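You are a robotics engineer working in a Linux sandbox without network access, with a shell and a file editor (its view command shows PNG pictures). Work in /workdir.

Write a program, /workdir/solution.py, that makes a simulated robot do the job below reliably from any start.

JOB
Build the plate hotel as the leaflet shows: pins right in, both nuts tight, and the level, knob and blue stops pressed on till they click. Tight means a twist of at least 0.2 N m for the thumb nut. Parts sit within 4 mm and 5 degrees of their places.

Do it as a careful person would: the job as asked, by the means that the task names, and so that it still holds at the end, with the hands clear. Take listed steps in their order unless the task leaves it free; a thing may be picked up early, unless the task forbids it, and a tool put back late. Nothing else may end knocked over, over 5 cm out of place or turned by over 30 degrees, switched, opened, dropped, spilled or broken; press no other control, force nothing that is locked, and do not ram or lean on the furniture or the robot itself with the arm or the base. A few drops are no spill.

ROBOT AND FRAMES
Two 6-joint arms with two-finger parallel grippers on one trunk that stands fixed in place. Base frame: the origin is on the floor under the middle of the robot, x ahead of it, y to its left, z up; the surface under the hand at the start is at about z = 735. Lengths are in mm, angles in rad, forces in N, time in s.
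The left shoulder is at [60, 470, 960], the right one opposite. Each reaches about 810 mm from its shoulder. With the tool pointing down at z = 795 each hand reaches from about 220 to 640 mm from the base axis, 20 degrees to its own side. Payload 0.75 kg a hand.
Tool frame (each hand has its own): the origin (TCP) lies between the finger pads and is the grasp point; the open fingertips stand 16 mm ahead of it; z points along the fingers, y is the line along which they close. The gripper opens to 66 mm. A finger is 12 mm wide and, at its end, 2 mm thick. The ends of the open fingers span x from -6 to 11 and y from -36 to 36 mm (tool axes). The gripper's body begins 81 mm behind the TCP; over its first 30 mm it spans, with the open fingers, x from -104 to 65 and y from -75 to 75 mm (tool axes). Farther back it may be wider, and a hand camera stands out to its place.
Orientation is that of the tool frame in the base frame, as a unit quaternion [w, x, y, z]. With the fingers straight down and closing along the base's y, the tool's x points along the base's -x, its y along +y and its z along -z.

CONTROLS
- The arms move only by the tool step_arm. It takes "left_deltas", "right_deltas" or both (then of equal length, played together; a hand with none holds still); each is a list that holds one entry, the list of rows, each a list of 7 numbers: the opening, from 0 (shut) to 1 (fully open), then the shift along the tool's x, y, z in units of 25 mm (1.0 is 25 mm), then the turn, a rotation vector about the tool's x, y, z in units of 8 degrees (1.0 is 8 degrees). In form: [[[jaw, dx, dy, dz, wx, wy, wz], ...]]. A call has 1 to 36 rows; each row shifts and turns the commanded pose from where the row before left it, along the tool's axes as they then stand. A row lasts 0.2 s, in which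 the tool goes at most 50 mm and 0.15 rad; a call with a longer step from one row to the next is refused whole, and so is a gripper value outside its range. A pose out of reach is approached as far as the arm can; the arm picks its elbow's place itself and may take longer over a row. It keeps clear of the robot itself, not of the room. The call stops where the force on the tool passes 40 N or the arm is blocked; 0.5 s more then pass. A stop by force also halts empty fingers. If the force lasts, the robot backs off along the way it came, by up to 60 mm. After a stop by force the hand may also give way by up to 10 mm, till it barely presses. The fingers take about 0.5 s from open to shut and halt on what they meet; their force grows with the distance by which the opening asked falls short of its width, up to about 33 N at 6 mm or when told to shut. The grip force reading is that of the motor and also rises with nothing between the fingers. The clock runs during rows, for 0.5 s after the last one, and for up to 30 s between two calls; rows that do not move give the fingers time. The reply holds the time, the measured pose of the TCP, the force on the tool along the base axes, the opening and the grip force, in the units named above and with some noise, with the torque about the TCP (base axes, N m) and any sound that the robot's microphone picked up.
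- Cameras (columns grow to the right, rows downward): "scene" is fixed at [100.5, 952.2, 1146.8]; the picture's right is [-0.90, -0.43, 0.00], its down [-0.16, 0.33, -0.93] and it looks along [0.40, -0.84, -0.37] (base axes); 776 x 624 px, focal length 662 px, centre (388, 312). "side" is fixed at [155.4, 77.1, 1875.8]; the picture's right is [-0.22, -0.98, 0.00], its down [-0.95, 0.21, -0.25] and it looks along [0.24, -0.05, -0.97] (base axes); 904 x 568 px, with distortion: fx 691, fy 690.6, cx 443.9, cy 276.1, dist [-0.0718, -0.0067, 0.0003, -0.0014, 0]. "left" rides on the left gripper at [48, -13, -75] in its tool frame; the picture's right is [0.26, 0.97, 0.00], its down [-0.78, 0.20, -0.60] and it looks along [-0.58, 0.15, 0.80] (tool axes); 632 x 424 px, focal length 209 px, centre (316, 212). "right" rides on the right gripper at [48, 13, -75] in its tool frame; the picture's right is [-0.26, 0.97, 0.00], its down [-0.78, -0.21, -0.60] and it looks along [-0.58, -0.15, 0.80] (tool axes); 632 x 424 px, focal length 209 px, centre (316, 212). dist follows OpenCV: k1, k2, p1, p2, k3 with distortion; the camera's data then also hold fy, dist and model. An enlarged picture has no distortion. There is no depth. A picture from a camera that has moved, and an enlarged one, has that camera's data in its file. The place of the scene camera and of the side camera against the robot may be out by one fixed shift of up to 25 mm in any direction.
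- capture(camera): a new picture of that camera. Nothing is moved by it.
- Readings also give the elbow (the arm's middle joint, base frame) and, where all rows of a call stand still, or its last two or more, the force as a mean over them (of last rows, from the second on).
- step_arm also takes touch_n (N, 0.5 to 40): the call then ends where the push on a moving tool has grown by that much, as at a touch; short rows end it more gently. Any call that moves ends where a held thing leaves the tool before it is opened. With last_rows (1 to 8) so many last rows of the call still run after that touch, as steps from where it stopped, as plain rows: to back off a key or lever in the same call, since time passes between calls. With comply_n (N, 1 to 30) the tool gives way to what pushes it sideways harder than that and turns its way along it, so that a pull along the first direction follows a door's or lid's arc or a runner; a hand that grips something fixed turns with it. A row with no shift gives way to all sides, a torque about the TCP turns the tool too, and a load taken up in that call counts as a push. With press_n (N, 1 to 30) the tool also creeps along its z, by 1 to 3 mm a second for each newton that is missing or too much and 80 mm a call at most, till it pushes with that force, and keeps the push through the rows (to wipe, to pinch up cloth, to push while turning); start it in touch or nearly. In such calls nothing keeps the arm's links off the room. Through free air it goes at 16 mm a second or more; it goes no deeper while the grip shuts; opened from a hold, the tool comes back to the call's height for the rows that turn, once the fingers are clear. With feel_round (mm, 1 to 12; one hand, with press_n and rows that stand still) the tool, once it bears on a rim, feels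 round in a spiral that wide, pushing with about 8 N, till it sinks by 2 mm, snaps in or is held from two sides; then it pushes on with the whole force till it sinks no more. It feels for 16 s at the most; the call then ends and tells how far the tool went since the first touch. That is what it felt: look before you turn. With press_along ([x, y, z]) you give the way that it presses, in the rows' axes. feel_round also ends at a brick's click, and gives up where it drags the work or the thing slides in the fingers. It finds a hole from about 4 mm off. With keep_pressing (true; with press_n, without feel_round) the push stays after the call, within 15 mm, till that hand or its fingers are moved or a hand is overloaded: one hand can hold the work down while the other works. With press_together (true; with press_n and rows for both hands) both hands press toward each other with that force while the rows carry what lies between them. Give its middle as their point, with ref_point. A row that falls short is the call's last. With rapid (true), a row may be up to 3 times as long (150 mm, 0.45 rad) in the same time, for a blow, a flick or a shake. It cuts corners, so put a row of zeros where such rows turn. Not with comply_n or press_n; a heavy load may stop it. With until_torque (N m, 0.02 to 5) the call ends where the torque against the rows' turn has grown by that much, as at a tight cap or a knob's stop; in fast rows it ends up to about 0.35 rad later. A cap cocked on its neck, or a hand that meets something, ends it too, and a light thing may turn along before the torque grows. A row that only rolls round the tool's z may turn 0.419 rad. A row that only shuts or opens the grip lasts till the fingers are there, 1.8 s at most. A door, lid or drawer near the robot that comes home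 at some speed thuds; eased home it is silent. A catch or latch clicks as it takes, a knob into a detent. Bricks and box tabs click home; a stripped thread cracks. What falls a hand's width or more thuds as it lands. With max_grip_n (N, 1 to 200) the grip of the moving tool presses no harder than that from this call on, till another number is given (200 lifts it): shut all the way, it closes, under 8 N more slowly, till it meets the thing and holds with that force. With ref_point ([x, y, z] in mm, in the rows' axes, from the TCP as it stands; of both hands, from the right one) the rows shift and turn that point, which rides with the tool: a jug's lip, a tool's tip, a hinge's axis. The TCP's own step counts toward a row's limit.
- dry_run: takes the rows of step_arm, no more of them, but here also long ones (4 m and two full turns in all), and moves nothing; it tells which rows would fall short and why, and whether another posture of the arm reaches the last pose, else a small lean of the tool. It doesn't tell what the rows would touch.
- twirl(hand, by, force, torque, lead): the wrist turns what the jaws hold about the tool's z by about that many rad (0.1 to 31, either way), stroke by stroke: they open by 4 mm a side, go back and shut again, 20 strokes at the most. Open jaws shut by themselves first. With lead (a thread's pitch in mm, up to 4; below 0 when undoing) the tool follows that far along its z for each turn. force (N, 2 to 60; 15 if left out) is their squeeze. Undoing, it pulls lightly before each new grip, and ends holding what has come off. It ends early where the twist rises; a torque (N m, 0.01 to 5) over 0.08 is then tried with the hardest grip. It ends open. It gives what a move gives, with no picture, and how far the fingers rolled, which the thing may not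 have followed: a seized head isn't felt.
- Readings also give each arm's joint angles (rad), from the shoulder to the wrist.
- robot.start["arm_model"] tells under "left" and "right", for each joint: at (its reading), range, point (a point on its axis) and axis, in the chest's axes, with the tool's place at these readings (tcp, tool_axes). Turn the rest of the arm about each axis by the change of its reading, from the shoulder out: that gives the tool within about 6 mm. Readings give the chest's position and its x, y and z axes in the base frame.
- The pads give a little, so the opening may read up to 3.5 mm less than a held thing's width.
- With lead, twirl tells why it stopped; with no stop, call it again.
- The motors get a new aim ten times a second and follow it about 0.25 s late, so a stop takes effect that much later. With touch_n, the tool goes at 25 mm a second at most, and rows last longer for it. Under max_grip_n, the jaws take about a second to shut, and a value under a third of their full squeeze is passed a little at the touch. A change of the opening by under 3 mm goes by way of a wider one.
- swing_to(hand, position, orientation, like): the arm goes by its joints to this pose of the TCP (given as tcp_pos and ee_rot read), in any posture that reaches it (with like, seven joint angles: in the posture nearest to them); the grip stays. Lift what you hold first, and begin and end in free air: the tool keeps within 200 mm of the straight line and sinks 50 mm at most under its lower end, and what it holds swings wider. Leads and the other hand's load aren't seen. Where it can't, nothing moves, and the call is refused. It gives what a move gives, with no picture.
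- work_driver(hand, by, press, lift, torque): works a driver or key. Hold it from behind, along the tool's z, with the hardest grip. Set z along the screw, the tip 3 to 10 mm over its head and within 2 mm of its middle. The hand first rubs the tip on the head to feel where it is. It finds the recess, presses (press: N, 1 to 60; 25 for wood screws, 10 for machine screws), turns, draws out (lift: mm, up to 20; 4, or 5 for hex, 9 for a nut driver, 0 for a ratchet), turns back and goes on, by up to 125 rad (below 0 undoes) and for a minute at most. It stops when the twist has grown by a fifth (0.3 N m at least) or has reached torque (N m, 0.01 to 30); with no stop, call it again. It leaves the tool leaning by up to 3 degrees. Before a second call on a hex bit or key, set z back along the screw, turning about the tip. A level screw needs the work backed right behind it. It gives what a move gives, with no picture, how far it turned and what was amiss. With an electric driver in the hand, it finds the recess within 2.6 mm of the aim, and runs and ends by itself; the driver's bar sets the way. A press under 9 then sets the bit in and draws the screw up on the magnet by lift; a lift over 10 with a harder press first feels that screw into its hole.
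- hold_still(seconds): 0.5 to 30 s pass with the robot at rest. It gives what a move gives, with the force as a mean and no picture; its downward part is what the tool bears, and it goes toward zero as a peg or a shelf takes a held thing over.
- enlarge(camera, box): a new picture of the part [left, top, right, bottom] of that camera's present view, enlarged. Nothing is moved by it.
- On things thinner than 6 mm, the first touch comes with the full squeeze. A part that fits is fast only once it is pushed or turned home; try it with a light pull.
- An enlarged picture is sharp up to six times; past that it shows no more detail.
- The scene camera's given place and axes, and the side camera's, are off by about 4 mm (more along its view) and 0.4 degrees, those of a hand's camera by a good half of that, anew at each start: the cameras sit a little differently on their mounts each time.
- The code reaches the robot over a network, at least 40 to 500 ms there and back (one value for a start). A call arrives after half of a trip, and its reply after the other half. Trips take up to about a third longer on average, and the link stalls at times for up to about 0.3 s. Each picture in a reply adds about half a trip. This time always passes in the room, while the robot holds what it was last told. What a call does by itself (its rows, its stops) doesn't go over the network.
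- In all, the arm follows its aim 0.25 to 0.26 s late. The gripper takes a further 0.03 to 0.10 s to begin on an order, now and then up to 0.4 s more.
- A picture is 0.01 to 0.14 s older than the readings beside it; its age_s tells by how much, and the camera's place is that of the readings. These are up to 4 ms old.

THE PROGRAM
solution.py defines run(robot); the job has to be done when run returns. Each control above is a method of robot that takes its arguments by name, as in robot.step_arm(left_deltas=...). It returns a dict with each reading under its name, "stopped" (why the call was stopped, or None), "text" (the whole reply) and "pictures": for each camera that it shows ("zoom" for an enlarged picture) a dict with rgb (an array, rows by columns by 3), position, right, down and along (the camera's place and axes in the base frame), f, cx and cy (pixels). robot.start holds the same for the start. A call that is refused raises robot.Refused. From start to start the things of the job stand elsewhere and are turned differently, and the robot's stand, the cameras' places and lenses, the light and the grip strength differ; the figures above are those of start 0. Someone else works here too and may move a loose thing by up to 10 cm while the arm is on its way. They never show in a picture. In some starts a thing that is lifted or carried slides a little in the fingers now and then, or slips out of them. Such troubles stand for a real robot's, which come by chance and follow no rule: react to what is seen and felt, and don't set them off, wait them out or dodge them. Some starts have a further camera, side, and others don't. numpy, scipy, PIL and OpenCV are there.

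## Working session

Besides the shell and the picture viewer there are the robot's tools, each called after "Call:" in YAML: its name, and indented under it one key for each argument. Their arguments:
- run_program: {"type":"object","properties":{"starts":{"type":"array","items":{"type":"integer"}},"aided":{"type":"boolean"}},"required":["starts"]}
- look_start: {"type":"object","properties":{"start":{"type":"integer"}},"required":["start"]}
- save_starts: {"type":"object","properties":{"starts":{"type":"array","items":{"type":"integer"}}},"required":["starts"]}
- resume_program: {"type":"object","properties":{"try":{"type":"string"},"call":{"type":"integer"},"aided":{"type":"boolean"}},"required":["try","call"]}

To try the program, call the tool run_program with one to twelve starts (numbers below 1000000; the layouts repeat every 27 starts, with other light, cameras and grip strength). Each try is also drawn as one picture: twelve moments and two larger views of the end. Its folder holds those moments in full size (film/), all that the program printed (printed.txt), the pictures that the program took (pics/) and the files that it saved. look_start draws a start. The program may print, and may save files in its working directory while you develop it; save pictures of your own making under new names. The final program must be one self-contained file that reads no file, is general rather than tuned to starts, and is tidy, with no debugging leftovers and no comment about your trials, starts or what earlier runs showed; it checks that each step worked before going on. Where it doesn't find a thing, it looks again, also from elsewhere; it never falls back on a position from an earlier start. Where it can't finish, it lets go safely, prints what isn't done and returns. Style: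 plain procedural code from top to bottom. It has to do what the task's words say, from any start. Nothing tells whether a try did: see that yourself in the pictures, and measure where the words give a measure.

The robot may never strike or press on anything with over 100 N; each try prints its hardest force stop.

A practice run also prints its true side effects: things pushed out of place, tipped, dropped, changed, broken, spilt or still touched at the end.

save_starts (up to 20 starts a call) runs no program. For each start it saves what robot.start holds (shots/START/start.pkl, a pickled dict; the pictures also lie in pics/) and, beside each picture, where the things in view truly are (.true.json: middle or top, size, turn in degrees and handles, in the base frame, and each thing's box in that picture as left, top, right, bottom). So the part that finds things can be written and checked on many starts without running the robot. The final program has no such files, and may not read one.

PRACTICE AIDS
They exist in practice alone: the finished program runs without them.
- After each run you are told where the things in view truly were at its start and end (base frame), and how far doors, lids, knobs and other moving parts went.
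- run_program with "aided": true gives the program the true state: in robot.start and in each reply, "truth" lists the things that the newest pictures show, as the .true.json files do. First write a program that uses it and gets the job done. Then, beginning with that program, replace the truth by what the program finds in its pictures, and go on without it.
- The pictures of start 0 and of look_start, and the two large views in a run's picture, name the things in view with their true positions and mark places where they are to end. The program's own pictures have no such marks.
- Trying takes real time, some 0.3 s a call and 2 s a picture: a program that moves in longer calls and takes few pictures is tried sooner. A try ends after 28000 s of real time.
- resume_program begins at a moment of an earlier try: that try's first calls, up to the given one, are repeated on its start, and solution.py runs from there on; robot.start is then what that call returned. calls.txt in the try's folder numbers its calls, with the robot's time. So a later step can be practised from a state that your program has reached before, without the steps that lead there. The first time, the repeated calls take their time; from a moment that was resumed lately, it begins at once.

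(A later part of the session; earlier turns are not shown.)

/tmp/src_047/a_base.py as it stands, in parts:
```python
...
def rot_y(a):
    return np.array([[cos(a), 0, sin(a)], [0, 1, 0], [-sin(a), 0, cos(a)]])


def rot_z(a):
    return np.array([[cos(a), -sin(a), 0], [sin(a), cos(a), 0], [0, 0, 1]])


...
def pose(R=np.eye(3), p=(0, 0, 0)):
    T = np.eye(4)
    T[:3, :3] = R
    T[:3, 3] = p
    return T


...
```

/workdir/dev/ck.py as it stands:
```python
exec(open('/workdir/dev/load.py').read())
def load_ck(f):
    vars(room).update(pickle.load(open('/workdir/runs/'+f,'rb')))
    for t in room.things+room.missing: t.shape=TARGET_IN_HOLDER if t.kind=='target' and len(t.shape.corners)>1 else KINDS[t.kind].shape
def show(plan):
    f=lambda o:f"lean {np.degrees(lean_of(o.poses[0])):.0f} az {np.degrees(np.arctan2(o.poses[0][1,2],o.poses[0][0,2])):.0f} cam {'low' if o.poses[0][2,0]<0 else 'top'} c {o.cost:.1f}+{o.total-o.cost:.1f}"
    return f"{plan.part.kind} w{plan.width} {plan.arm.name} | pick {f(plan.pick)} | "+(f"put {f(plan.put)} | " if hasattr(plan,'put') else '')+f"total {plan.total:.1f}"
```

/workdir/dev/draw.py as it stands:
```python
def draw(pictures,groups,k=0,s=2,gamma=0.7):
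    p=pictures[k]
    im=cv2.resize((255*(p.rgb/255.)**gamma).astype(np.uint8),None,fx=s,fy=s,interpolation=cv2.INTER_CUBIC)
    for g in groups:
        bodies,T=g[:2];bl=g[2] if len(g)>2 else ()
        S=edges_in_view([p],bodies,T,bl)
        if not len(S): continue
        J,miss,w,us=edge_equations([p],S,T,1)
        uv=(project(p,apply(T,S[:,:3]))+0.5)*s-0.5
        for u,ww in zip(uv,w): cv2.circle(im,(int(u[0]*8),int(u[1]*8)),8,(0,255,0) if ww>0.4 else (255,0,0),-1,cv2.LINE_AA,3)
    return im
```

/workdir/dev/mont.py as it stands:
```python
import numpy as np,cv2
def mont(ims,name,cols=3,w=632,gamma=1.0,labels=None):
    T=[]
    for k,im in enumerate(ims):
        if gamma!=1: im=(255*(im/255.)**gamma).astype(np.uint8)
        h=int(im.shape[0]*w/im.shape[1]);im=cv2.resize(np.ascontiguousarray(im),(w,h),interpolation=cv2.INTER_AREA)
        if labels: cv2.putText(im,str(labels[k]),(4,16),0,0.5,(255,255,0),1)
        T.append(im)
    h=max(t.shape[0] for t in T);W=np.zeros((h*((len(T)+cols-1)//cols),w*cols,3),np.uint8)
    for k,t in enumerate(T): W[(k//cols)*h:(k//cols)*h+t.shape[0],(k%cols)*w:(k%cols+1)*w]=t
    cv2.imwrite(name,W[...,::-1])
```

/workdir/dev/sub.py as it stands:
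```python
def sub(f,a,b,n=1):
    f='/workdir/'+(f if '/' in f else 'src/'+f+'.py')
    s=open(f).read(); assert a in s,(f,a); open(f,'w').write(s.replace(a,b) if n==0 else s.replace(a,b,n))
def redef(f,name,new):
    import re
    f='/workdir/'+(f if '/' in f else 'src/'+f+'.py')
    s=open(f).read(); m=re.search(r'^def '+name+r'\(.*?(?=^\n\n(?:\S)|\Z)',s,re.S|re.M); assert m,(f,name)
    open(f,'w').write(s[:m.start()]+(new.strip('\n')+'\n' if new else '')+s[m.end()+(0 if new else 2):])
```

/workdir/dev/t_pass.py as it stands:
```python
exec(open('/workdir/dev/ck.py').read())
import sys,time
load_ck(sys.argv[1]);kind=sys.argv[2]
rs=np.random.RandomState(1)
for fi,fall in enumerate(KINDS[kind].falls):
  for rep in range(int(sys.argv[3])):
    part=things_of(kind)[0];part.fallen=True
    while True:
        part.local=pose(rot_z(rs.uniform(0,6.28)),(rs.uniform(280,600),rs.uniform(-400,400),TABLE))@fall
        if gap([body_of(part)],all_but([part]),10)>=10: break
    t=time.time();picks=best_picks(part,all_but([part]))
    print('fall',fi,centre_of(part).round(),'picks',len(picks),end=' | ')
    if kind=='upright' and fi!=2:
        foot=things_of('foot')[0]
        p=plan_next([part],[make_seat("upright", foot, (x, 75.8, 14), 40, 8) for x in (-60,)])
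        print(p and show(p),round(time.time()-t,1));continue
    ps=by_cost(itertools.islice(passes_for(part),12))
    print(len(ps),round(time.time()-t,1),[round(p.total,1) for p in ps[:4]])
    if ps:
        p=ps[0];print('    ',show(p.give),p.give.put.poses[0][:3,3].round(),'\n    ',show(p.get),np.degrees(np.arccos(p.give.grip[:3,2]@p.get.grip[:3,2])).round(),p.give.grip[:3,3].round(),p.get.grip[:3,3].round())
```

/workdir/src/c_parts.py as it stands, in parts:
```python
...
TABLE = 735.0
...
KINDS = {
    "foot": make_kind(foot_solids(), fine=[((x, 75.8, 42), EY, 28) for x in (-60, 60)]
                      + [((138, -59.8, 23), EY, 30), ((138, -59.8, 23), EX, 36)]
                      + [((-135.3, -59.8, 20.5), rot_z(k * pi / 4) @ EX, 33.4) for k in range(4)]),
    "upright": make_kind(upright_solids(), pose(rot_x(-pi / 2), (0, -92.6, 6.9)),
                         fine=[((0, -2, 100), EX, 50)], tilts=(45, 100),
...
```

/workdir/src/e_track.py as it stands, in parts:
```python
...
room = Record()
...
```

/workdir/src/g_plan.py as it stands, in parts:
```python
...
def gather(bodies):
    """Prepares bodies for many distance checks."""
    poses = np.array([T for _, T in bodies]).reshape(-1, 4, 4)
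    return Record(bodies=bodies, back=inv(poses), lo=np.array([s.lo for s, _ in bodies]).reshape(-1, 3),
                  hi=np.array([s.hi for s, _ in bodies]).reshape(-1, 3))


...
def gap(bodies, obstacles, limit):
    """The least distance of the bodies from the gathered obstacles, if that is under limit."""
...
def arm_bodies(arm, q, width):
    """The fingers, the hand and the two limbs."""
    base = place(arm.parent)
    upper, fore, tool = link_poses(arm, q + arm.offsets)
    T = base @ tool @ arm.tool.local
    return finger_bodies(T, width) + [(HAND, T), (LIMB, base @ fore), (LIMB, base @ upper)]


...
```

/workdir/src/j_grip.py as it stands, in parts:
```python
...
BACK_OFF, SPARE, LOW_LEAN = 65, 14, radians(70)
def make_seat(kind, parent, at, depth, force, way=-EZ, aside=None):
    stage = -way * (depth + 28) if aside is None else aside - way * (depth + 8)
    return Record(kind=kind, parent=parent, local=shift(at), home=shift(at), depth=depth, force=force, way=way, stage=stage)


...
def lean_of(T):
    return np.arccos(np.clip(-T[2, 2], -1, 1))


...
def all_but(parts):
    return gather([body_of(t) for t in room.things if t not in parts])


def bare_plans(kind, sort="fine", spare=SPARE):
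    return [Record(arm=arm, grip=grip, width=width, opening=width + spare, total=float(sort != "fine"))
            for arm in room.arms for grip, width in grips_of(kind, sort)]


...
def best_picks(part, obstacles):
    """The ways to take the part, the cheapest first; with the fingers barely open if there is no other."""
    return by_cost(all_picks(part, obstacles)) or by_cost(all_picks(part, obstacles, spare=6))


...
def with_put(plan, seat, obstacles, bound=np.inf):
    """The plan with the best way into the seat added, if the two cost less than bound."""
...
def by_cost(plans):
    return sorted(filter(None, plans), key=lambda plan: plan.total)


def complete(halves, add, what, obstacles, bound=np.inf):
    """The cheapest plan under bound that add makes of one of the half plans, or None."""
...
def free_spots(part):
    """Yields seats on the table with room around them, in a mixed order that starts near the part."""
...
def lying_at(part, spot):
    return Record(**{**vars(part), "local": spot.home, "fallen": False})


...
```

```bash
cd /workdir; cat src/f_arm.py src/g_plan.py
```

```text
# ---------------------------------------------------------------- the arms
# q holds the six joint angles as the motors read them. The soft joints trail their command
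# by a sag and by the friction band, so the command runs that much ahead of the path.

UPPER_ARM, FOREARM, WRIST, BEND, OPEN = 305.85, 300.0, 199.75, 0.19596, 66.0
LOWEST = np.array([-2.9, -1.7, 0.5, -2.9, 0.22, -2.9])
HIGHEST = np.array([2.9, 1.2, 2.9, 2.9, 2.1, 2.9])
STIFFNESS = np.array([72, 240, 210, 30, 130, 9]) * 1e3
WANDER = np.array([1.0, 1.0, 1.0, 2.5, 2.0, 2.5]) / 1e3


def link_poses(arm, q):
    s = arm.side
    upper = pose(rot_z(s * q[0]) @ rot_y(q[1] + BEND), (60, -470 * s, 960))
    fore = upper @ pose(rot_y(q[2] - BEND), (0, 0, UPPER_ARM))
    wrist = fore @ pose(rot_z(s * q[3]) @ rot_y(q[4]) @ rot_z(s * q[5]), (0, 0, FOREARM))
    return upper, fore, wrist @ shift(0, 0, WRIST)


def tool_pose(arm, q):
    return link_poses(arm, q)[2]


def jacobian(arm, q):
    """The tool's twist, in its own frame, for a turn of each joint."""
    upper, fore, tool = [inv(tool_pose(arm, q)) @ T for T in link_poses(arm, q)]
    s = arm.side
    axes = np.array([s * upper[:3, :3] @ rot_y(-q[1] - BEND) @ EZ, upper[:3, 1], fore[:3, 1], s * fore[:3, 2],
                     rot_z(-s * q[5]) @ EY, s * EZ])
    points = np.array([upper[:3, 3], upper[:3, 3], fore[:3, 3]] + [-WRIST * EZ] * 3)
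    return np.c_[np.cross(points, axes), axes].T


def joints_for(arm, T):
    """The motor angles that truly bring the tool to T, or None."""
    s, T = arm.side, inv(place(arm.parent)) @ T @ inv(arm.tool.local)
    wrist = T[:3, 3] - WRIST * T[:3, 2] - (60, -470 * s, 960)
    fold = (wrist @ wrist - UPPER_ARM ** 2 - FOREARM ** 2) / (2 * UPPER_ARM * FOREARM)
    if abs(fold) > 1:
        return None
    heading, elbow = np.arctan2(wrist[1], wrist[0]), np.arccos(fold)
    pitch = np.arctan2(norm(wrist[:2]), wrist[2]) - np.arctan2(FOREARM * sin(elbow), UPPER_ARM + FOREARM * fold)
    M = (rot_z(heading) @ rot_y(pitch + elbow)).T @ T[:3, :3]
    q = np.array([s * heading, pitch - BEND, elbow + BEND, s * np.arctan2(M[1, 2], M[0, 2]),
                  np.arccos(np.clip(M[2, 2], -1, 1)), s * np.arctan2(M[2, 1], -M[2, 0])]) - arm.offsets
    return q if (q > LOWEST).all() and (q < HIGHEST).all() else None


def true_pose(arm, q):
    return place(arm.parent) @ tool_pose(arm, q + arm.offsets) @ arm.tool.local


def set_joints(arm, q):
    """Takes in new motor angles. What the offsets do not explain fades as the arm moves."""
    step = twist_of(inv(tool_pose(arm, arm.q)) @ tool_pose(arm, q))
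    kept = np.exp(-norm(step[:3]) / 200 - norm(step[3:]) / 0.8)
    arm.q, arm.basis, arm.local = q, jacobian(arm, q + arm.offsets), tool_pose(arm, q + arm.offsets)
    arm.tool.local = blend(np.eye(4), arm.tool.local, kept)
    noise = (arm.basis * WANDER ** 2) @ arm.basis.T + np.diag([0.2] * 3 + [0] * 3)
    loosen(arm.tool, (1 - kept ** 2) * noise, kept)


def read_joints(arm, reply):
    """The joint readings, refined by the finer reading of the tool's position."""
    q = np.delete(reply[arm.name + "_joint angles"], 2)
    miss = apply(inv(tool_pose(arm, q)), reply[arm.name + "_tcp_pos"])
    J = jacobian(arm, q)[:3]
    return q + J.T @ np.linalg.solve(J @ J.T + 100 * np.eye(3), miss)


def listen(reply):
    room.heard += reply["text"].partition("heard:")[2].partition("\n")[0]
    return reply


def take_reply(reply):
    for arm in room.arms:
        if arm.name + "_tcp_pos" in reply:
            set_joints(arm, read_joints(arm, reply))
            arm.width = float(reply[arm.name + "_grip_width"])
    return listen(reply)


def sag_and_band(q):
    """By how much the command has to lead the joints to bear the arm's weight, and to overcome friction."""
    load = 8.1 * sin(q[1] + BEND) + 4.8 * sin(q[1] + q[2])
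    return np.array([[0, -2.3 * load, -7.5, 0, 0, 0], [1.9, 4 + abs(load), 5, 3, 2, 2.5]]) / 1e3


def stand_easy(arm):
    """Takes it that the command just bears the arm where it is."""
    arm.goal, arm.strain, arm.aim = arm.q, np.zeros(6), arm.q + sag_and_band(arm.q)[0]


def add_arm(name, stand, start):
    base = add_node(stand, np.eye(4), [1.5, 1.5, 1.5, 0.002, 0.002, 0.002])
    arm = add_node(base, np.eye(4), [0.015, 0.02, 0.025, 0.05, 0.06, 0.06], name=name, offsets=np.zeros(6),
                   side=-1 if name == "left" else 1, width=OPEN, jaw=OPEN)
    arm.q = read_joints(arm, start)
    stand_easy(arm)
    arm.tool = add_node(arm, np.eye(4), [0.8, 0.8, 0.5, 0.003, 0.003, 0.003])
    arm.mount = inv(tool_pose(arm, arm.q)) @ make_picture(start["pictures"][name]).pose
    arm.camera = add_node(arm.tool, arm.mount, [2.5, 2.5, 2.5, 0.005, 0.005, 0.005])
    set_joints(arm, arm.q)
    return arm


def steps_between(arm, a, b, length, angle):
    """Joint angles from a (left out) to b, in steps that move the tool no more than that."""
    count = 1
    while True:
        path = [a + (b - a) * k / count for k in range(count + 1)]
        poses = [tool_pose(arm, q) for q in path]
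        moves = np.array([twist_of(inv(A) @ B) for A, B in zip(poses, poses[1:])])
        excess = max(norm(moves[:, :3], axis=1).max() / length, norm(moves[:, 3:], axis=1).max() / angle)
        if excess <= 1:
            return path[1:]
        count = int(count * excess) + 1


def play(moves, **options):
    """Plays pairs of an arm and its commanded joint angles. Returns False if the robot stopped the move."""
    for first in range(0, len(moves[0][1]), 36):
        rows, before = {}, [arm.aim for arm in room.arms]
        for arm, aims in moves:
            for q in aims[first:first + 36]:
                step = twist_of(inv(tool_pose(arm, arm.aim)) @ tool_pose(arm, q))
                row = [float(v) for v in (arm.jaw / OPEN, *step[:3] / 25, *step[3:] / radians(8))]
                rows.setdefault(arm.name + "_deltas", [[]])[0].append(row)
                arm.aim = q
        try:
            reply = take_reply(room.robot.step_arm(**rows, **options))
        except room.robot.Refused:
            room.arms[0].aim, room.arms[1].aim = before
            return False
        if reply["stopped"] or "out of reach" in reply["text"]:
            for arm, _ in moves:
                stand_easy(arm)
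            return False
    return True


def command(arm, aims, **options):
    return play([(arm, [q for a, b in zip([arm.aim] + aims, aims) for q in steps_between(arm, a, b, 48, 0.147)])],
                **options)


def aims_for(arm, path):
    """The commanded joint angles that take the arm along the path."""
    aims = []
    for q in path:
        moving = np.abs(q - arm.goal) > 4e-4
        arm.goal, arm.strain = np.where(moving, q, arm.goal), np.where(moving, np.sign(q - arm.goal), arm.strain)
        sag, band = sag_and_band(arm.goal)
        aims.append(arm.goal + sag + band * arm.strain)
    return aims + aims[-1:]


def bear_on(arm, path, **options):
    """Commands the path of joint angles, even if something holds the tool back."""
    return command(arm, aims_for(arm, path), **options)


def follow(arm, path):
    """Moves through free air along the path of joint angles."""
    sag, band = sag_and_band(arm.q)
    arm.goal, arm.strain = arm.q, np.clip((arm.aim - arm.q - sag) / band, -1, 1)
    done = bear_on(arm, path)
    sag, band = sag_and_band(arm.q)
    arm.goal, arm.aim = arm.q, arm.q + sag + band * arm.strain
    return done


def slackened(arm, aims):
    """The aims, and after a pause one without the lead against friction: so nothing creeps on between calls."""
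    arm.strain = np.zeros(6)
    return aims + aims[-1:] * 2 + [arm.goal + sag_and_band(arm.goal)[0]]


def shove(arm, path):
    """Pushes along the path of joint angles, if there is one, as far as the tool will go."""
    command(arm, slackened(arm, aims_for(arm, path or [arm.q])))


def press(arm, wrench):
    """Pushes with this force and torque (N and N mm, in the tool's frame) from where the tool is."""
    spring = jacobian(arm, arm.q).T @ wrench / STIFFNESS
    sag, band = sag_and_band(arm.q)
    arm.goal = arm.q + spring
    aim = arm.goal + sag + band * np.tanh(spring / band)
    command(arm, slackened(arm, [arm.aim + (aim - arm.aim) * share for share in (1 / 3, 2 / 3, 1, 1)]))


def relax(arm):
    """Takes all push off the tool, which stays where it is."""
    command(arm, [arm.q + sag_and_band(arm.q)[0]] * 2)
    arm.goal, arm.strain = arm.q, np.zeros(6)


def set_jaw(arm, width, rows=1):
    arm.jaw = float(np.clip(width, 0, OPEN))
    command(arm, [arm.aim] * rows)
# ---------------------------------------------------------------- keeping clear
# A body is a pair of a shape and its pose in the room.

LIFTS = [(0, 0), (0.12, 0), (0.25, 0), (0.2, 0.4), (0.4, 0.2), (0.55, 0.5)]
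GATES = [(-80, 0, 10), (-80, 70, 10), (-80, 150, 10), (-80, 150, -50), (0, 140, 10), (-140, 60, -40),
         (-140, 150, -100), (-70, 220, -110)]


def skin_of(shape):
    """Points along the shape's edges, thinned out for distance checks."""
    if not hasattr(shape, "skin"):
        points = np.vstack(shape.corners + [shape.all_samples[:, :3]])
        cell = np.clip(size_of(shape) / 40, 3, 12)
        shape.skin = points[np.unique(points // cell, axis=0, return_index=True)[1]]
    return shape.skin


def gather(bodies):
    """Prepares bodies for many distance checks."""
    poses = np.array([T for _, T in bodies]).reshape(-1, 4, 4)
    return Record(bodies=bodies, back=inv(poses), lo=np.array([s.lo for s, _ in bodies]).reshape(-1, 3),
                  hi=np.array([s.hi for s, _ in bodies]).reshape(-1, 3))


def reach_into(shape, points, limit):
    points = points[((points > shape.lo - limit) & (points < shape.hi + limit)).all(1)]
    return min(limit, depth_outside(shape, points).min()) if len(points) else limit


def gap(bodies, obstacles, limit):
    """The least distance of the bodies from the gathered obstacles, if that is under limit."""
    for shape, T in bodies:
        M = obstacles.back @ T
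        middle = M[:, :3, :3] @ middle_of(shape) + M[:, :3, 3]
        half = np.abs(M[:, :3, :3]) @ (shape.hi - shape.lo) / 2 + limit
        for i in np.flatnonzero(((middle + half > obstacles.lo) & (middle - half < obstacles.hi)).all(1)):
            other = obstacles.bodies[i][0]
            limit = reach_into(other, apply(M[i], skin_of(shape)), limit)
            limit = reach_into(shape, apply(inv(M[i]), skin_of(other)), limit)
            if limit <= 0:
                return limit
    return limit


def height_of(bodies):
    return min((skin_of(shape) @ T[2, :3]).min() + T[2, 3] for shape, T in bodies) - TABLE


def finger_bodies(T, width):
    return [(FINGERS[s], T @ shift(0, s * width / 2, 0)) for s in BOTH]


def arm_bodies(arm, q, width):
    """The fingers, the hand and the two limbs."""
    base = place(arm.parent)
    upper, fore, tool = link_poses(arm, q + arm.offsets)
    T = base @ tool @ arm.tool.local
    return finger_bodies(T, width) + [(HAND, T), (LIMB, base @ fore), (LIMB, base @ upper)]


def other_arm(arm):
    return room.arms[arm is room.arms[0]]


def load_of(arm):
    return [t for t in room.things if rides_on(t, arm.tool)]


def surroundings(arm, without=()):
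    """The bodies that this arm has to keep clear of."""
    other = other_arm(arm)
    return ([body_of(t) for t in room.things
             if not any(rides_on(t, node) for node in (arm.tool, *without))]
            + arm_bodies(other, other.q, other.width))


def moving_bodies(arm, q, width):
    T = true_pose(arm, q) @ inv(place(arm.tool))
    return arm_bodies(arm, q, width)[:4] + [(t.shape, T @ place(t)) for t in load_of(arm)]


def clearance(arm, q, width, obstacles, limit):
    bodies = moving_bodies(arm, q, width)
    return gap(bodies, obstacles, min(limit, height_of(bodies)))


def way_is_clear(arm, stops, obstacles, margin):
    """Whether the way through these joint angles keeps the margin, which narrows toward its ends.

    It must not lead the wrist over the shoulder, where the arm would swing round.
    """
    if min(UPPER_ARM * sin(q[1] + BEND) + FOREARM * sin(q[1] + q[2]) for q in stops[1:-1]) < 80:
        return False
    width = max(arm.jaw, arm.width)
    path = [q for a, b in zip(stops, stops[1:]) for q in steps_between(arm, a, b, 14, 0.09)]
    spare = [clearance(arm, q, width, obstacles, margin) for q in (stops[0], stops[-1])]
    for k in sorted(range(len(path)), key=lambda k: k * 0.618034 % 1):
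        needed = min(margin, spare[0] - 1 + 1.5 * k, spare[1] - 1 + 1.5 * (len(path) - 1 - k))
        if clearance(arm, path[k], width, obstacles, margin) < needed:
            return False
    return True


def raised(q, amounts):
    """q with the shoulder raised and the elbow folded by these angles."""
    return np.clip(q + [0, -amounts[0] - amounts[1] / 2, amounts[1], 0, 0, 0], LOWEST, HIGHEST)


def drop_risk(arm, a, b):
    """How bad it would be if the load fell between these joint angles.

    It is worse from high up, at the table's front edge, and onto the foot or behind it.
    """
    points = np.array([true_pose(arm, q)[:3, 3] for q in steps_between(arm, a, b, 40, 0.135)])
    x, y, z = apply(inv(place(things_of("foot")[0])), points).T
    return (0.5 + z / 120 + 2 * ramp(points[:, 0], 260, 190)
            + ramp(np.abs(x), 210, 130) * (2 * ramp(y, -170, -100) + 3 * ramp(y, 0, 70))).sum()


def ways_with_load(arm, goal):
    """Pairs of joint angles to pass through; first those that keep the load low and come to the goal from the front."""
    firsts = [np.r_[raised(arm.q, lift)[:3], q[3:]] for lift in LIFTS[:4] for q in (arm.q, goal)]
    lasts = [joints_for(arm, shift(x, -arm.side * y, z) @ true_pose(arm, goal)) for x, y, z in GATES]
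    lasts = [q for q in lasts if q is not None and np.abs(q - goal).max() < 1] + [raised(goal, lift) for lift in LIFTS]
    before, after = [drop_risk(arm, arm.q, q) for q in firsts], [drop_risk(arm, q, goal) for q in lasts]
    ways = [(a + drop_risk(arm, first, last) + b, first, last)
            for (a, first), (b, last) in itertools.product(zip(before, firsts), zip(after, lasts))]
    return [way[1:] for way in sorted(ways, key=lambda way: way[0])]


def find_way(arm, goal):
    """Joint angles to pass through on the way to goal, or None."""
    obstacles, chance = gather(surroundings(arm)), np.random.RandomState(0)
    lifts = sorted(itertools.product(LIFTS, LIFTS), key=np.sum) + list(chance.uniform((-0.1, -0.4), (0.7, 1), (60, 2, 2)))
    ways = ways_with_load(arm, goal) if load_of(arm) and things_of("foot") else []
    ways += [(raised(arm.q, first), raised(goal, last)) for first, last in lifts]
    for margin, way in itertools.product((24, 12), ways):
        if way_is_clear(arm, [arm.q, *way, goal], obstacles, margin):
            return [arm.q, *way, goal]
    return None


def eased(arm, stops):
    """A path through the stops that starts and ends slowly."""
    fine = np.array([stops[0]] + [q for a, b in zip(stops, stops[1:]) for q in steps_between(arm, a, b, 6, 0.02)])
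    moves = np.array([twist_of(inv(tool_pose(arm, a)) @ tool_pose(arm, b)) for a, b in zip(fine, fine[1:])])
    cost = np.r_[0, np.cumsum(np.maximum(norm(moves[:, :3], axis=1) / 40, norm(moves[:, 3:], axis=1) / 0.135) + 1e-9)]
    count = int(cost[-1] + 2.5)
    pace = np.minimum(np.minimum(np.arange(count) + 1, count - np.arange(count) - 0.4), 2.5)
    return list(np.array([np.interp(np.cumsum(pace) / pace.sum() * cost[-1], cost, j) for j in fine.T]).T)


def travel(arm, goal):
    stops = find_way(arm, goal)
    return stops is not None and follow(arm, eased(arm, stops))


def line_to(arm, T, step=8, start=None):
    """Joint angles that take the tool straight to T, or None."""
    start = place(arm.tool) if start is None else start
    move = twist_of(inv(start) @ T)
    count = int(max(norm(move[:3]) / step, norm(move[3:]) / 0.1)) + 1
    path = [joints_for(arm, blend(start, T, (k + 1) / count)) for k in range(count)]
    if any(q is None for q in path) or np.abs(np.diff([path[0]] + path, axis=0)).max() > 0.8:
        return None
    return path


def glide(arm, T, step=8):
    path = line_to(arm, T, step)
    return path is not None and follow(arm, path)


def park(arm):
    goal = np.array([-0.25, -0.6, 1.9, 0, 1.3, 0])
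    if np.abs(arm.q - goal)[:3].max() > 0.1 and not load_of(arm):
        travel(arm, np.r_[goal[:5], arm.q[5]])


def awkwardness(q):
    """A cost for postures near the arm's limits or a straight wrist."""
    near = np.minimum(q - LOWEST, HIGHEST - q)
    return np.square(np.maximum(1 - near / [0.3, 0.2, 0.35, 0.3, 0.35, 0.3], 0)).sum() + 0.1 * abs(q[3])
```

```bash
cd /workdir; time python dev/t_pass.py 047_start133/ck_63.pkl nest 6 2>&1 | tail -30
```

```text
fall 0 [ 299. -303.  754.] picks 28 | 12 2.5 [np.float64(3.4), np.float64(3.5), np.float64(3.7), np.float64(3.8)]
     nest w30 right | pick lean 14 az -41 cam top c 0.2+0.0 | put lean 70 az 79 cam low c 0.2+0.0 | total 1.4 [378. -51. 927.] 
     nest w30 left | pick lean 68 az -116 cam low c 1.0+0.0 | put lean 30 az 177 cam top c 0.0+0.0 | total 2.0 135.0 [ 0. 19. 16.] [  0. -23.  34.]
fall 0 [291. 216. 754.] picks 29 | 12 2.3 [np.float64(2.8), np.float64(3.1), np.float64(3.1), np.float64(3.3)]
     nest w30 left | pick lean 36 az -162 cam top c 0.3+0.0 | put lean 70 az -90 cam low c 0.2+0.0 | total 1.5 [329.  35. 974.] 
     nest w30 right | pick lean 37 az 72 cam top c 0.3+0.0 | put lean 38 az 105 cam low c 0.1+0.0 | total 1.4 105.0 [ 0. 16. 19.] [  0. -19.  36.]
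fall 0 [ 549. -365.  754.] picks 13 | 12 2.8 [np.float64(3.2), np.float64(3.5), np.float64(3.5), np.float64(3.6)]
     nest w30 right | pick lean 16 az 8 cam low c 0.1+0.0 | put lean 64 az 106 cam top c 0.1+0.0 | total 1.2 [ 337.  -62. 1017.] 
     nest w30 left | pick lean 68 az -96 cam top c 1.0+0.0 | put lean 38 az -171 cam low c 0.0+0.0 | total 2.0 127.0 [  0. -15.  15.] [ 0. 29. 36.]
fall 0 [ 486. -311.  754.] picks 42 | 12 2.7 [np.float64(3.3), np.float64(3.3), np.float64(3.5), np.float64(3.6)]
     nest w30 right | pick lean 16 az -89 cam top c 0.1+0.0 | put lean 69 az 109 cam low c 0.1+0.0 | total 1.2 [379. -55. 930.] 
     nest w30 left | pick lean 63 az -93 cam top c 0.9+0.0 | put lean 38 az 178 cam low c 0.2+0.0 | total 2.0 127.0 [ 0. -9. 16.] [ 0. 29. 36.]
fall 0 [ 596. -347.  754.] picks 25 | 0 6.5 []
fall 0 [ 511. -359.  754.] picks 28 | 12 3.2 [np.float64(3.3), np.float64(3.5), np.float64(3.6), np.float64(3.7)]
     nest w30 right | pick lean 24 az -39 cam low c 0.2+0.0 | put lean 67 az 102 cam top c 0.2+0.0 | total 1.3 [290. -45. 982.] 
     nest w30 left | pick lean 64 az -42 cam top c 0.9+0.0 | put lean 38 az -172 cam low c 0.1+0.0 | total 2.0 120.0 [  0. -13.  15.] [ 0. 29. 36.]
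real	0m20.980s
user	0m21.217s
sys	0m0.043s
```

```bash
cd /workdir; cat src/m_site.py src/l_nut.py; cat dev/sub.py; cat dev/ck.py
```

```text
# ---------------------------------------------------------------- making room
# The hands can build the hotel only with its front toward them, and cannot reach behind its tower.

SITE, NEAR_SITE = [pose(rot_z(-pi / 2), (x, -30, TABLE)) for x in (440, 398)]
LAG = 0.11
PLATE = make_shape([box(-165, 165, -100, 100, 0, 55, 8)])
TOWER = make_shape([box(-90, 90, 55, 95, 0, 240, 8)])
SHELVES = make_shape([box(-110, 110, -105, 55, 0, 165, 8)])


def stands_well(foot, site):
    miss = twist_of(inv(site) @ place(foot))
    return abs(miss[0]) < 75 and -60 < miss[1] < 35 and abs(miss[5]) < 0.12


def way_of(foot, site):
    """The poses by which the foot is drawn near, then to the middle, and then turned.

    The turn ends LAG beyond the site, since the soft arms trail by that much.
    """
    T, way = place(foot), []
    beyond = site @ pose(rot_z(np.copysign(LAG, yaw_of(inv(T) @ site))))
    stops = [T, pose(T[:3, :3], (site[0, 3], *T[1:3, 3])), pose(T[:3, :3], (*site[:2, 3], T[2, 3])), site, beyond]
    for A, B in zip(stops, stops[1:]) if not stands_well(foot, site) else ():
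        move = twist_of(inv(A) @ B)
        count = int(max(norm(move[:3]) / 15, norm(move[3:]) / 0.1))
        way += [blend(A, B, (k + 1) / count) for k in range(count)]
    return way


def loose_parts():
    """The parts that may be moved about on the table, the largest first."""
    return sorted((t for t in room.things if t.kind in KIT and t.kind not in ("foot", "leaflet", "target")
                   and t.parent is None), key=lambda t: -np.prod(t.shape.hi - t.shape.lo))


def can_be_taken(part, site):
    """Whether a hand that reaches the part's seat will get at the part when its turn comes."""
    hands = {"post": ["right"], "level": ["left"]}.get(part.kind, ["left", "right"])
    built = {"upright": [], **dict.fromkeys(("pin", "bar", "nut", "knob"), [TOWER])}.get(part.kind, [TOWER, SHELVES])
    obstacles = gather([(shape, site) for shape in [KINDS["foot"].shape] + built]
                       + [body_of(t) for t in room.things if t.kind in ("stand", "leaflet", "target")])
    return any(plan.arm.name in hands for plan in all_picks(part, obstacles, 2.7))


def put_aside(part, lies_badly):
    """Takes the part to a free spot where it does not lie badly. False if there is no way to."""
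    obstacles = all_but([part])
    picks = best_picks(part, obstacles)
    spots = (spot for spot in free_spots(part) if picks and not lies_badly(lying_at(part, spot)))
    plans = filter(None, (complete(picks, with_put, spot, obstacles) for spot in itertools.islice(spots, 150)))
    plans = by_cost(itertools.islice(plans, 3))
    if plans:
        move_part(plans[0])
    return bool(plans)


def clear_around(parts, site):
    """Moves one neighbour away from these parts."""
    near = gather([body_of(part) for part in parts])

    def distance(other):
        return gap([body_of(other)], near, 90)
    return any(put_aside(other, lambda t: distance(t) < 90 or not can_be_taken(t, site))
               for other in sorted(loose_parts(), key=distance) if other not in parts and distance(other) < 90)


def hauls_for(arm, foot, way):
    """The grips on the foot by which the arm can follow the start of the way."""
    found = []
    for grip, width in grips_of("foot"):
        path = []
        for T in [place(foot) @ grip @ shift(0, 0, -BACK_OFF)] + [T @ grip for T in [place(foot)] + way[:12]]:
            q = joints_for(arm, T)
            if q is None or awkwardness(q) > 0.9 or (path and np.abs(q - path[-1]).max() > 0.6):
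                break
            path.append(q)
        if len(path) > 2 and lean_of(grip) < radians(55):
            found.append(Record(arm=arm, grip=grip, width=width, opening=width + SPARE, path=path,
                                point=apply(grip, PAD), letdowns=letdowns_at(place(foot) @ grip)))
    return found


def plan_haul(foot, way, obstacles):
    """A grip for each hand, far apart, with which both follow the way for long; or none."""
    def merit(pair):
        lever = min(norm(pair[0].point - pair[1].point), 220)
        shallow = sum(hand.point[2] < 22 for hand in pair)
        return min(len(hand.path) - 2 for hand in pair) * lever ** 2 * (lever > 100) / (
            1 + 3 * shallow + sum(0.3 * lean_of(hand.grip) ** 2 + 2 * hand.letdowns for hand in pair))

    def is_clear(pair):
        for angles in zip(*[hand.path for hand in pair]):
            left, right = [arm_bodies(hand.arm, q, hand.opening) for hand, q in zip(pair, angles)]
            if gap(left, gather(right), 25) < 25 or gap(left[:4] + right[:4], obstacles, 8) < 8:
                return False
        return True
    pairs = sorted(itertools.product(*[hauls_for(arm, foot, way) for arm in room.arms]), key=merit, reverse=True)
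    return next((pair for pair in pairs if merit(pair) > 0 and is_clear(pair)), ())


def haul(foot, hands):
    """Grips the foot with both hands and slides it over the table."""
    park(hands[1].arm)
    holding = list(itertools.takewhile(lambda hand: reach_for(hand, foot, hand.grip, hand.path[0]), hands))
    if len(holding) == 2:
        count = min(len(hand.path) for hand in hands)
        paths = [np.linspace(a, b, 3)[1:] for hand in hands
                 for a, b in zip([hand.arm.q] + hand.path[2:count], hand.path[2:count])]
        play([(hand.arm, aims_for(hand.arm, path)) for hand, path in zip(hands, np.reshape(paths, (2, -1, 6)))])
        for hand in hands:
            relax(hand.arm)
        now, own = [apply(place(hand.arm.tool), PAD) for hand in hands], [hand.point for hand in hands]
        R = rot_z(np.arctan2(*(now[1] - now[0])[1::-1]) - np.arctan2(*(own[1] - own[0])[1::-1]))
        set_on_table(foot, pose(R, (*(np.mean(now, 0) - R @ np.mean(own, 0))[:2], TABLE)), 5)
    room.letdowns += [place(foot) @ hand.grip for hand in hands[:len(holding) + 1] if not holds(hand.arm, hand.width)]
    for hand in holding:
        let_go(hand.arm, hand.opening)
    if not look_at(hands[0].arm, foot):
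        look_again(hands[0].arm, foot)


def make_room(foot, site):
    """Brings the foot to where it can be worked on, and first every part out of its way and into reach.

    If a part is hemmed in behind the foot, the foot is drawn nearer.
    """
    def lies_badly(part, margin=22):
        return gap([body_of(part)], swept, margin) < margin or not can_be_taken(part, site if way else place(foot))
    for _ in range(60):
        if not look_for(["foot"]):
            return False
        way = way_of(foot, site)
        hands = plan_haul(foot, way, all_but([foot]))
        wanted = hands or plan_haul(foot, way, all_but([foot] + loose_parts()))
        swept = gather([(PLATE, T) for T in way] + [body for hand in wanted for q in hand.path
                                                    for body in arm_bodies(hand.arm, q, hand.opening)[:4]])
        strays = [part for part in loose_parts() if lies_badly(part, 8)]
        if any(put_aside(part, lies_badly) for part in strays):
            continue
        hemmed_in = [part for part in strays if not best_picks(part, all_but([part]))]
        if hands:
            haul(foot, hands)
        elif not (hemmed_in and clear_around(hemmed_in, place(foot))):
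            if hemmed_in and site is SITE:
                make_room(foot, NEAR_SITE)
            break
    foot.site = place(foot)
    return stands_well(foot, SITE)
# ---------------------------------------------------------------- screwing a nut down
# The hand cannot reach the studs from straight above. It leans, and swings round the stud in strokes.

NUT_DOWN, NUT_WIDTH, PITCH, TIGHT = 195.2, 26, 1.0, 0.27


def stroke_for(arm, stud, grip, obstacles):
    """The longest run of clockwise turns of this grip about the stud that the arm can swing through."""
    best, run, last = [], [], None
    for angle in -np.arange(80) * radians(7.5):
        q = joints_for(arm, stud @ pose(rot_z(angle)) @ grip)
        if q is not None:
            bodies = arm_bodies(arm, q, NUT_WIDTH + SPARE)
            if awkwardness(q) > 0.45 or gap(bodies[2:4], obstacles, 12) < 12 or gap(bodies[:2], obstacles, 1) < 1:
                q = None
        if q is None or (run and np.abs(q - last).max() > 0.3):
            run = []
        if q is not None:
            run, last = run + [angle], q
        best = max(best, run[:20], key=len)
    return best


def plan_stroke(nut):
    """The arm, the grip and the turns that give the longest stroke."""
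    stud = place(nut.parent) @ shift(0, 0, NUT_DOWN)
    obstacles = all_but([nut])
    return max((Record(arm=arm, grip=grip, turns=stroke_for(arm, stud, grip, obstacles))
                for arm in room.arms for grip, _ in grips_of("nut") if lean_of(grip) < radians(48)),
               key=lambda stroke: len(stroke.turns) - lean_of(stroke.grip))


def swing(stroke, nut, turns, lower=0):
    """The joint angles for these turns of the grip about the stud; the last step is slowed."""
    stud = place(nut.parent) @ shift(0, 0, nut.local[2, 3] - lower)
    turns = [*turns[:-1], *np.interp([0.55, 0.85, 1], [0, 1], turns[-2:])]
    path = [joints_for(stroke.arm, stud @ pose(rot_z(angle)) @ stroke.grip) for angle in turns]
    return [q for q in path if q is not None] or [stroke.arm.q]


def height_of_nut(arm, nut):
    """Looks at the nut. Returns how far it stands above the tie bar, or None if it is not on the stud."""
    pictures = look_over(arm, [centre_of(nut)], 35)
    loosen(nut, np.diag([0, 0, 0.4, 0, 0, 0]))
    seen = [follow_up(arm, pictures, thing) for thing in (things_of("bar", True)[0], nut.parent, nut)]
    return nut.local[2, 3] - NUT_DOWN if seen[2] else None


def screw_down(nut):
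    """Turns the nut till it sits on the bar and twice in a row resists with the tight torque.

    Till its thread has well caught, the nut is borne down on so that it cannot ride off the stud.
    """
    stroke = plan_stroke(nut)
    arm, turns, stalls, height = stroke.arm, stroke.turns, 0, None
    park(other_arm(arm))
    arm.jaw = NUT_WIDTH + SPARE
    if len(turns) < 5 or not (travel(arm, swing(stroke, nut, turns[1::-1], -22)[-1])):
        return False
    height_of_nut(arm, nut)
    glide(arm, true_pose(arm, swing(stroke, nut, turns[1::-1])[-1]))
    for count in range(int(16 * pi / PITCH / (turns[0] - turns[-1])) + 15):
        if count % 3 == 0 or stalls or height is None:
            height = height_of_nut(arm, nut)
        steer(arm, true_pose(arm, swing(stroke, nut, turns[1::-1])[-1]), PAD, 2.5, 2)
        set_jaw(arm, 0)
        before, gripped = place(arm.tool), holds(arm, NUT_WIDTH)
        steps = np.arange(turns[0], turns[-1], -0.04)[1:25] if stalls else turns[1:]
        lower = 5 if nut.local[2, 3] > NUT_DOWN + 4.5 else 1.5
        free = not gripped or bear_on(arm, swing(stroke, nut, steps, lower), until_torque=TIGHT)
        turned = norm(turn_vector(inv(before) @ place(arm.tool)))
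        nut.local[2, 3] = max(NUT_DOWN, nut.local[2, 3] - PITCH * turned / (2 * pi))
        stalls = 0 if free else stalls + 1
        set_jaw(arm, NUT_WIDTH + SPARE)
        if not gripped or (stalls > 1 and height is not None and height < 1.8) or stalls > 5:
            break
        back = [angle for angle in turns[::-1] if turns[0] - angle < turned - 0.05]
        follow(arm, swing(stroke, nut, [turns[0] - turned] + back + turns[:1] * (not back)))
    let_go(arm, NUT_WIDTH + SPARE)
    nut.fast = gripped and 1 < stalls <= 5
    if not (gripped or look_at(arm, nut)):
        look_again(arm, nut)
def sub(f,a,b,n=1):
    f='/workdir/'+(f if '/' in f else 'src/'+f+'.py')
    s=open(f).read(); assert a in s,(f,a); open(f,'w').write(s.replace(a,b) if n==0 else s.replace(a,b,n))
def redef(f,name,new):
    import re
    f='/workdir/'+(f if '/' in f else 'src/'+f+'.py')
    s=open(f).read(); m=re.search(r'^def '+name+r'\(.*?(?=^\n\n(?:\S)|\Z)',s,re.S|re.M); assert m,(f,name)
    open(f,'w').write(s[:m.start()]+(new.strip('\n')+'\n' if new else '')+s[m.end()+(0 if new else 2):])
exec(open('/workdir/dev/load.py').read())
def load_ck(f):
    vars(room).update(pickle.load(open('/workdir/runs/'+f,'rb')))
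    for t in room.things+room.missing: t.shape=TARGET_IN_HOLDER if t.kind=='target' and len(t.shape.corners)>1 else KINDS[t.kind].shape
def show(plan):
    f=lambda o:f"lean {np.degrees(lean_of(o.poses[0])):.0f} az {np.degrees(np.arctan2(o.poses[0][1,2],o.poses[0][0,2])):.0f} cam {'low' if o.poses[0][2,0]<0 else 'top'} c {o.cost:.1f}+{o.total-o.cost:.1f}"
    return f"{plan.part.kind} w{plan.width} {plan.arm.name} | pick {f(plan.pick)} | "+(f"put {f(plan.put)} | " if hasattr(plan,'put') else '')+f"total {plan.total:.1f}"
```

```bash
cd /workdir; cat > /tmp/e.py <<'EOF'
exec(open('/workdir/dev/sub.py').read())
redef('j_grip','passes_for','''
def passes_for(part):
    """Yields pairs of plans: one hand holds an overturned part in the air, the other takes it and lays it down."""
    obstacles, rest = all_but([part]), KINDS[part.kind].rest
    picks, spots = best_picks(part, obstacles), list(free_spots(part))[::2]
    takers = by_cost(next(filter(None, (with_put(plan, spot, obstacles, 3) for spot in spots)), None)
                     for plan in bare_plans(part.kind, "spare") if picks and lean_of(rest @ plan.grip) < radians(42))
    draws = room.chance.uniform((250, -90, 130, -1, 0.8, -pi), (400, 90, 320, 1, LOW_LEAN, pi), (4000, 6))
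    for (x, y, z, heading, lean, roll), pick in zip(draws, itertools.cycle(picks)):
        R = rot_z(pick.arm.side * pi / 2 + heading) @ rot_y(pi - lean) @ rot_z(roll)
        spot = make_seat(part.kind, None, (0, 0, 0), 0, 0)
        spot.local = spot.home = pose(R, (x, y, TABLE + z)) @ inv(pick.grip)
        give = with_put(pick, spot, obstacles)
        if give and gap([(part.shape, spot.local)], obstacles, 30) >= 30:
            around = gather(obstacles.bodies + arm_bodies(give.arm, give.put.path[0], give.opening))
            get = complete([plan for plan in takers if plan.arm is not give.arm], with_pick, lying_at(part, spot), around)
            if get:
                yield Record(give=give, get=get, total=give.total + get.total)
''')
EOF
python /tmp/e.py; cat dev/load.py; (time python dev/t_pass.py 047_start133/ck_63.pkl nest 6 2>&1 | tail -30) & (python dev/t_pass.py 047_start133/ck_63.pkl upright 4 2>&1 | grep -A2 'fall 2' > /tmp/o2; ) ; wait; cat /tmp/o2
```

```text
import sys,glob,pickle,time,json,os
sys.path.insert(0,'/workdir/dev')
for _f in sorted(glob.glob('/workdir/src/*.py')): exec(compile(open(_f).read(),_f,'exec'))
exec(open('/workdir/dev/draw.py').read())
from mont import mont
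np.set_printoptions(precision=2,suppress=True,linewidth=200)
def wrap(a): return (a + pi) % (2 * pi) - pi
fall 0 [ 299. -303.  754.] picks 28 | 12 1.7 [np.float64(3.2), np.float64(3.2), np.float64(3.4), np.float64(3.4)]
     nest w30 right | pick lean 21 az -41 cam low c 0.2+0.0 | put lean 66 az 145 cam top c 0.1+0.0 | total 1.3 [329. -51. 875.] 
     nest w30 left | pick lean 62 az -34 cam low c 0.9+0.0 | put lean 30 az 177 cam top c 0.0+0.0 | total 1.9 128.0 [ 0. 23. 15.] [  0. -23.  34.]
fall 0 [291. 216. 754.] picks 29 | 12 1.3 [np.float64(3.2), np.float64(3.5), np.float64(3.5), np.float64(3.6)]
     nest w30 left | pick lean 29 az -162 cam top c 0.2+0.0 | put lean 68 az -120 cam low c 0.1+0.0 | total 1.3 [391.  51. 916.] 
     nest w30 right | pick lean 50 az 32 cam top c 0.7+0.0 | put lean 38 az 46 cam low c 0.1+0.0 | total 1.8 113.0 [  0. -23.  18.] [ 0. 21. 36.]
fall 0 [ 549. -365.  754.] picks 13 | 0 4.8 []
fall 0 [ 486. -311.  754.] picks 42 | 12 1.6 [np.float64(3.3), np.float64(3.3), np.float64(3.3), np.float64(3.6)]
     nest w30 right | pick lean 29 az 91 cam low c 0.2+0.0 | put lean 62 az 108 cam top c 0.1+0.0 | total 1.3 [ 333.   39. 1021.] 
     nest w30 left | pick lean 55 az -44 cam low c 0.8+0.0 | put lean 38 az 174 cam top c 0.0+0.1 | total 1.9 113.0 [ 0. 22. 15.] [  0. -24.  33.]
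fall 0 [ 596. -347.  754.] picks 25 | 0 4.9 []
fall 0 [ 511. -359.  754.] picks 28 | 12 1.6 [np.float64(3.4), np.float64(3.4), np.float64(3.5), np.float64(3.9)]
     nest w30 right | pick lean 16 az -39 cam low c 0.1+0.0 | put lean 67 az 107 cam top c 0.1+0.0 | total 1.2 [ 263.   44. 1022.] 
     nest w30 left | pick lean 69 az -102 cam top c 1.0+0.0 | put lean 38 az 178 cam low c 0.2+0.0 | total 2.2 127.0 [  0. -15.  15.] [ 0. 29. 36.]
fall 2 [528. 306. 747.] picks 37 | 3 4.7 [np.float64(6.7), np.float64(7.3), np.float64(7.6)]
     upright w50 left | pick lean 45 az -89 cam low c 0.5+0.9 | put lean 68 az -62 cam top c 0.5+0.0 | total 2.9 [379.  42. 901.] 
     upright w50 right | pick lean 67 az 114 cam low c 1.0+0.3 | put lean 0 az 119 cam top c 1.5+0.0 | total 3.8 135.0 [ 0. 10. 99.] [  0. -11.  62.]
fall 2 [ 583. -366.  747.] picks 20 | 3 5.1 [np.float64(4.4), np.float64(4.6), np.float64(4.7)]
     upright w50 right | pick lean 45 az -2 cam low c 1.1+0.0 | put lean 69 az 106 cam top c 0.1+0.0 | total 2.3 [ 351.   56. 1013.] 
     upright w50 left | pick lean 66 az -79 cam top c 1.0+0.2 | put lean 0 az 113 cam top c 0.0+0.0 | total 2.1 135.0 [ 0. 10. 99.] [  0. -11.  68.]
fall 2 [453. 328. 747.] picks 47 | 2 4.6 [np.float64(5.9), np.float64(6.1)]
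     upright w50 left | pick lean 45 az 86 cam low c 0.4+1.9 | put lean 66 az -90 cam top c 0.2+0.0 | total 3.5 [342.  -5. 906.] 
     upright w50 right | pick lean 69 az 93 cam top c 1.0+0.2 | put lean 0 az -179 cam top c 0.1+0.0 | total 2.3 135.0 [ 0. 10. 99.] [  0. -11.  68.]
fall 2 [ 538. -367.  747.] picks 12 | 0 4.8 []
fall 3 [476. 379. 839.] picks 46 | upright w50 left | pick lean 52 az 70 cam top c 0.6+0.0 | put lean 53 az 0 cam top c 0.1+0.0 | total 1.2 0.1
fall 3 [ 541. -357.  839.] picks 38 | upright w50 right | pick lean 52 az -54 cam top c 0.6+0.1 | put lean 53 az 0 cam top c 0.3+0.0 | total 5.0 0.9
real	0m16.851s
user	0m16.516s
sys	0m0.072s
```

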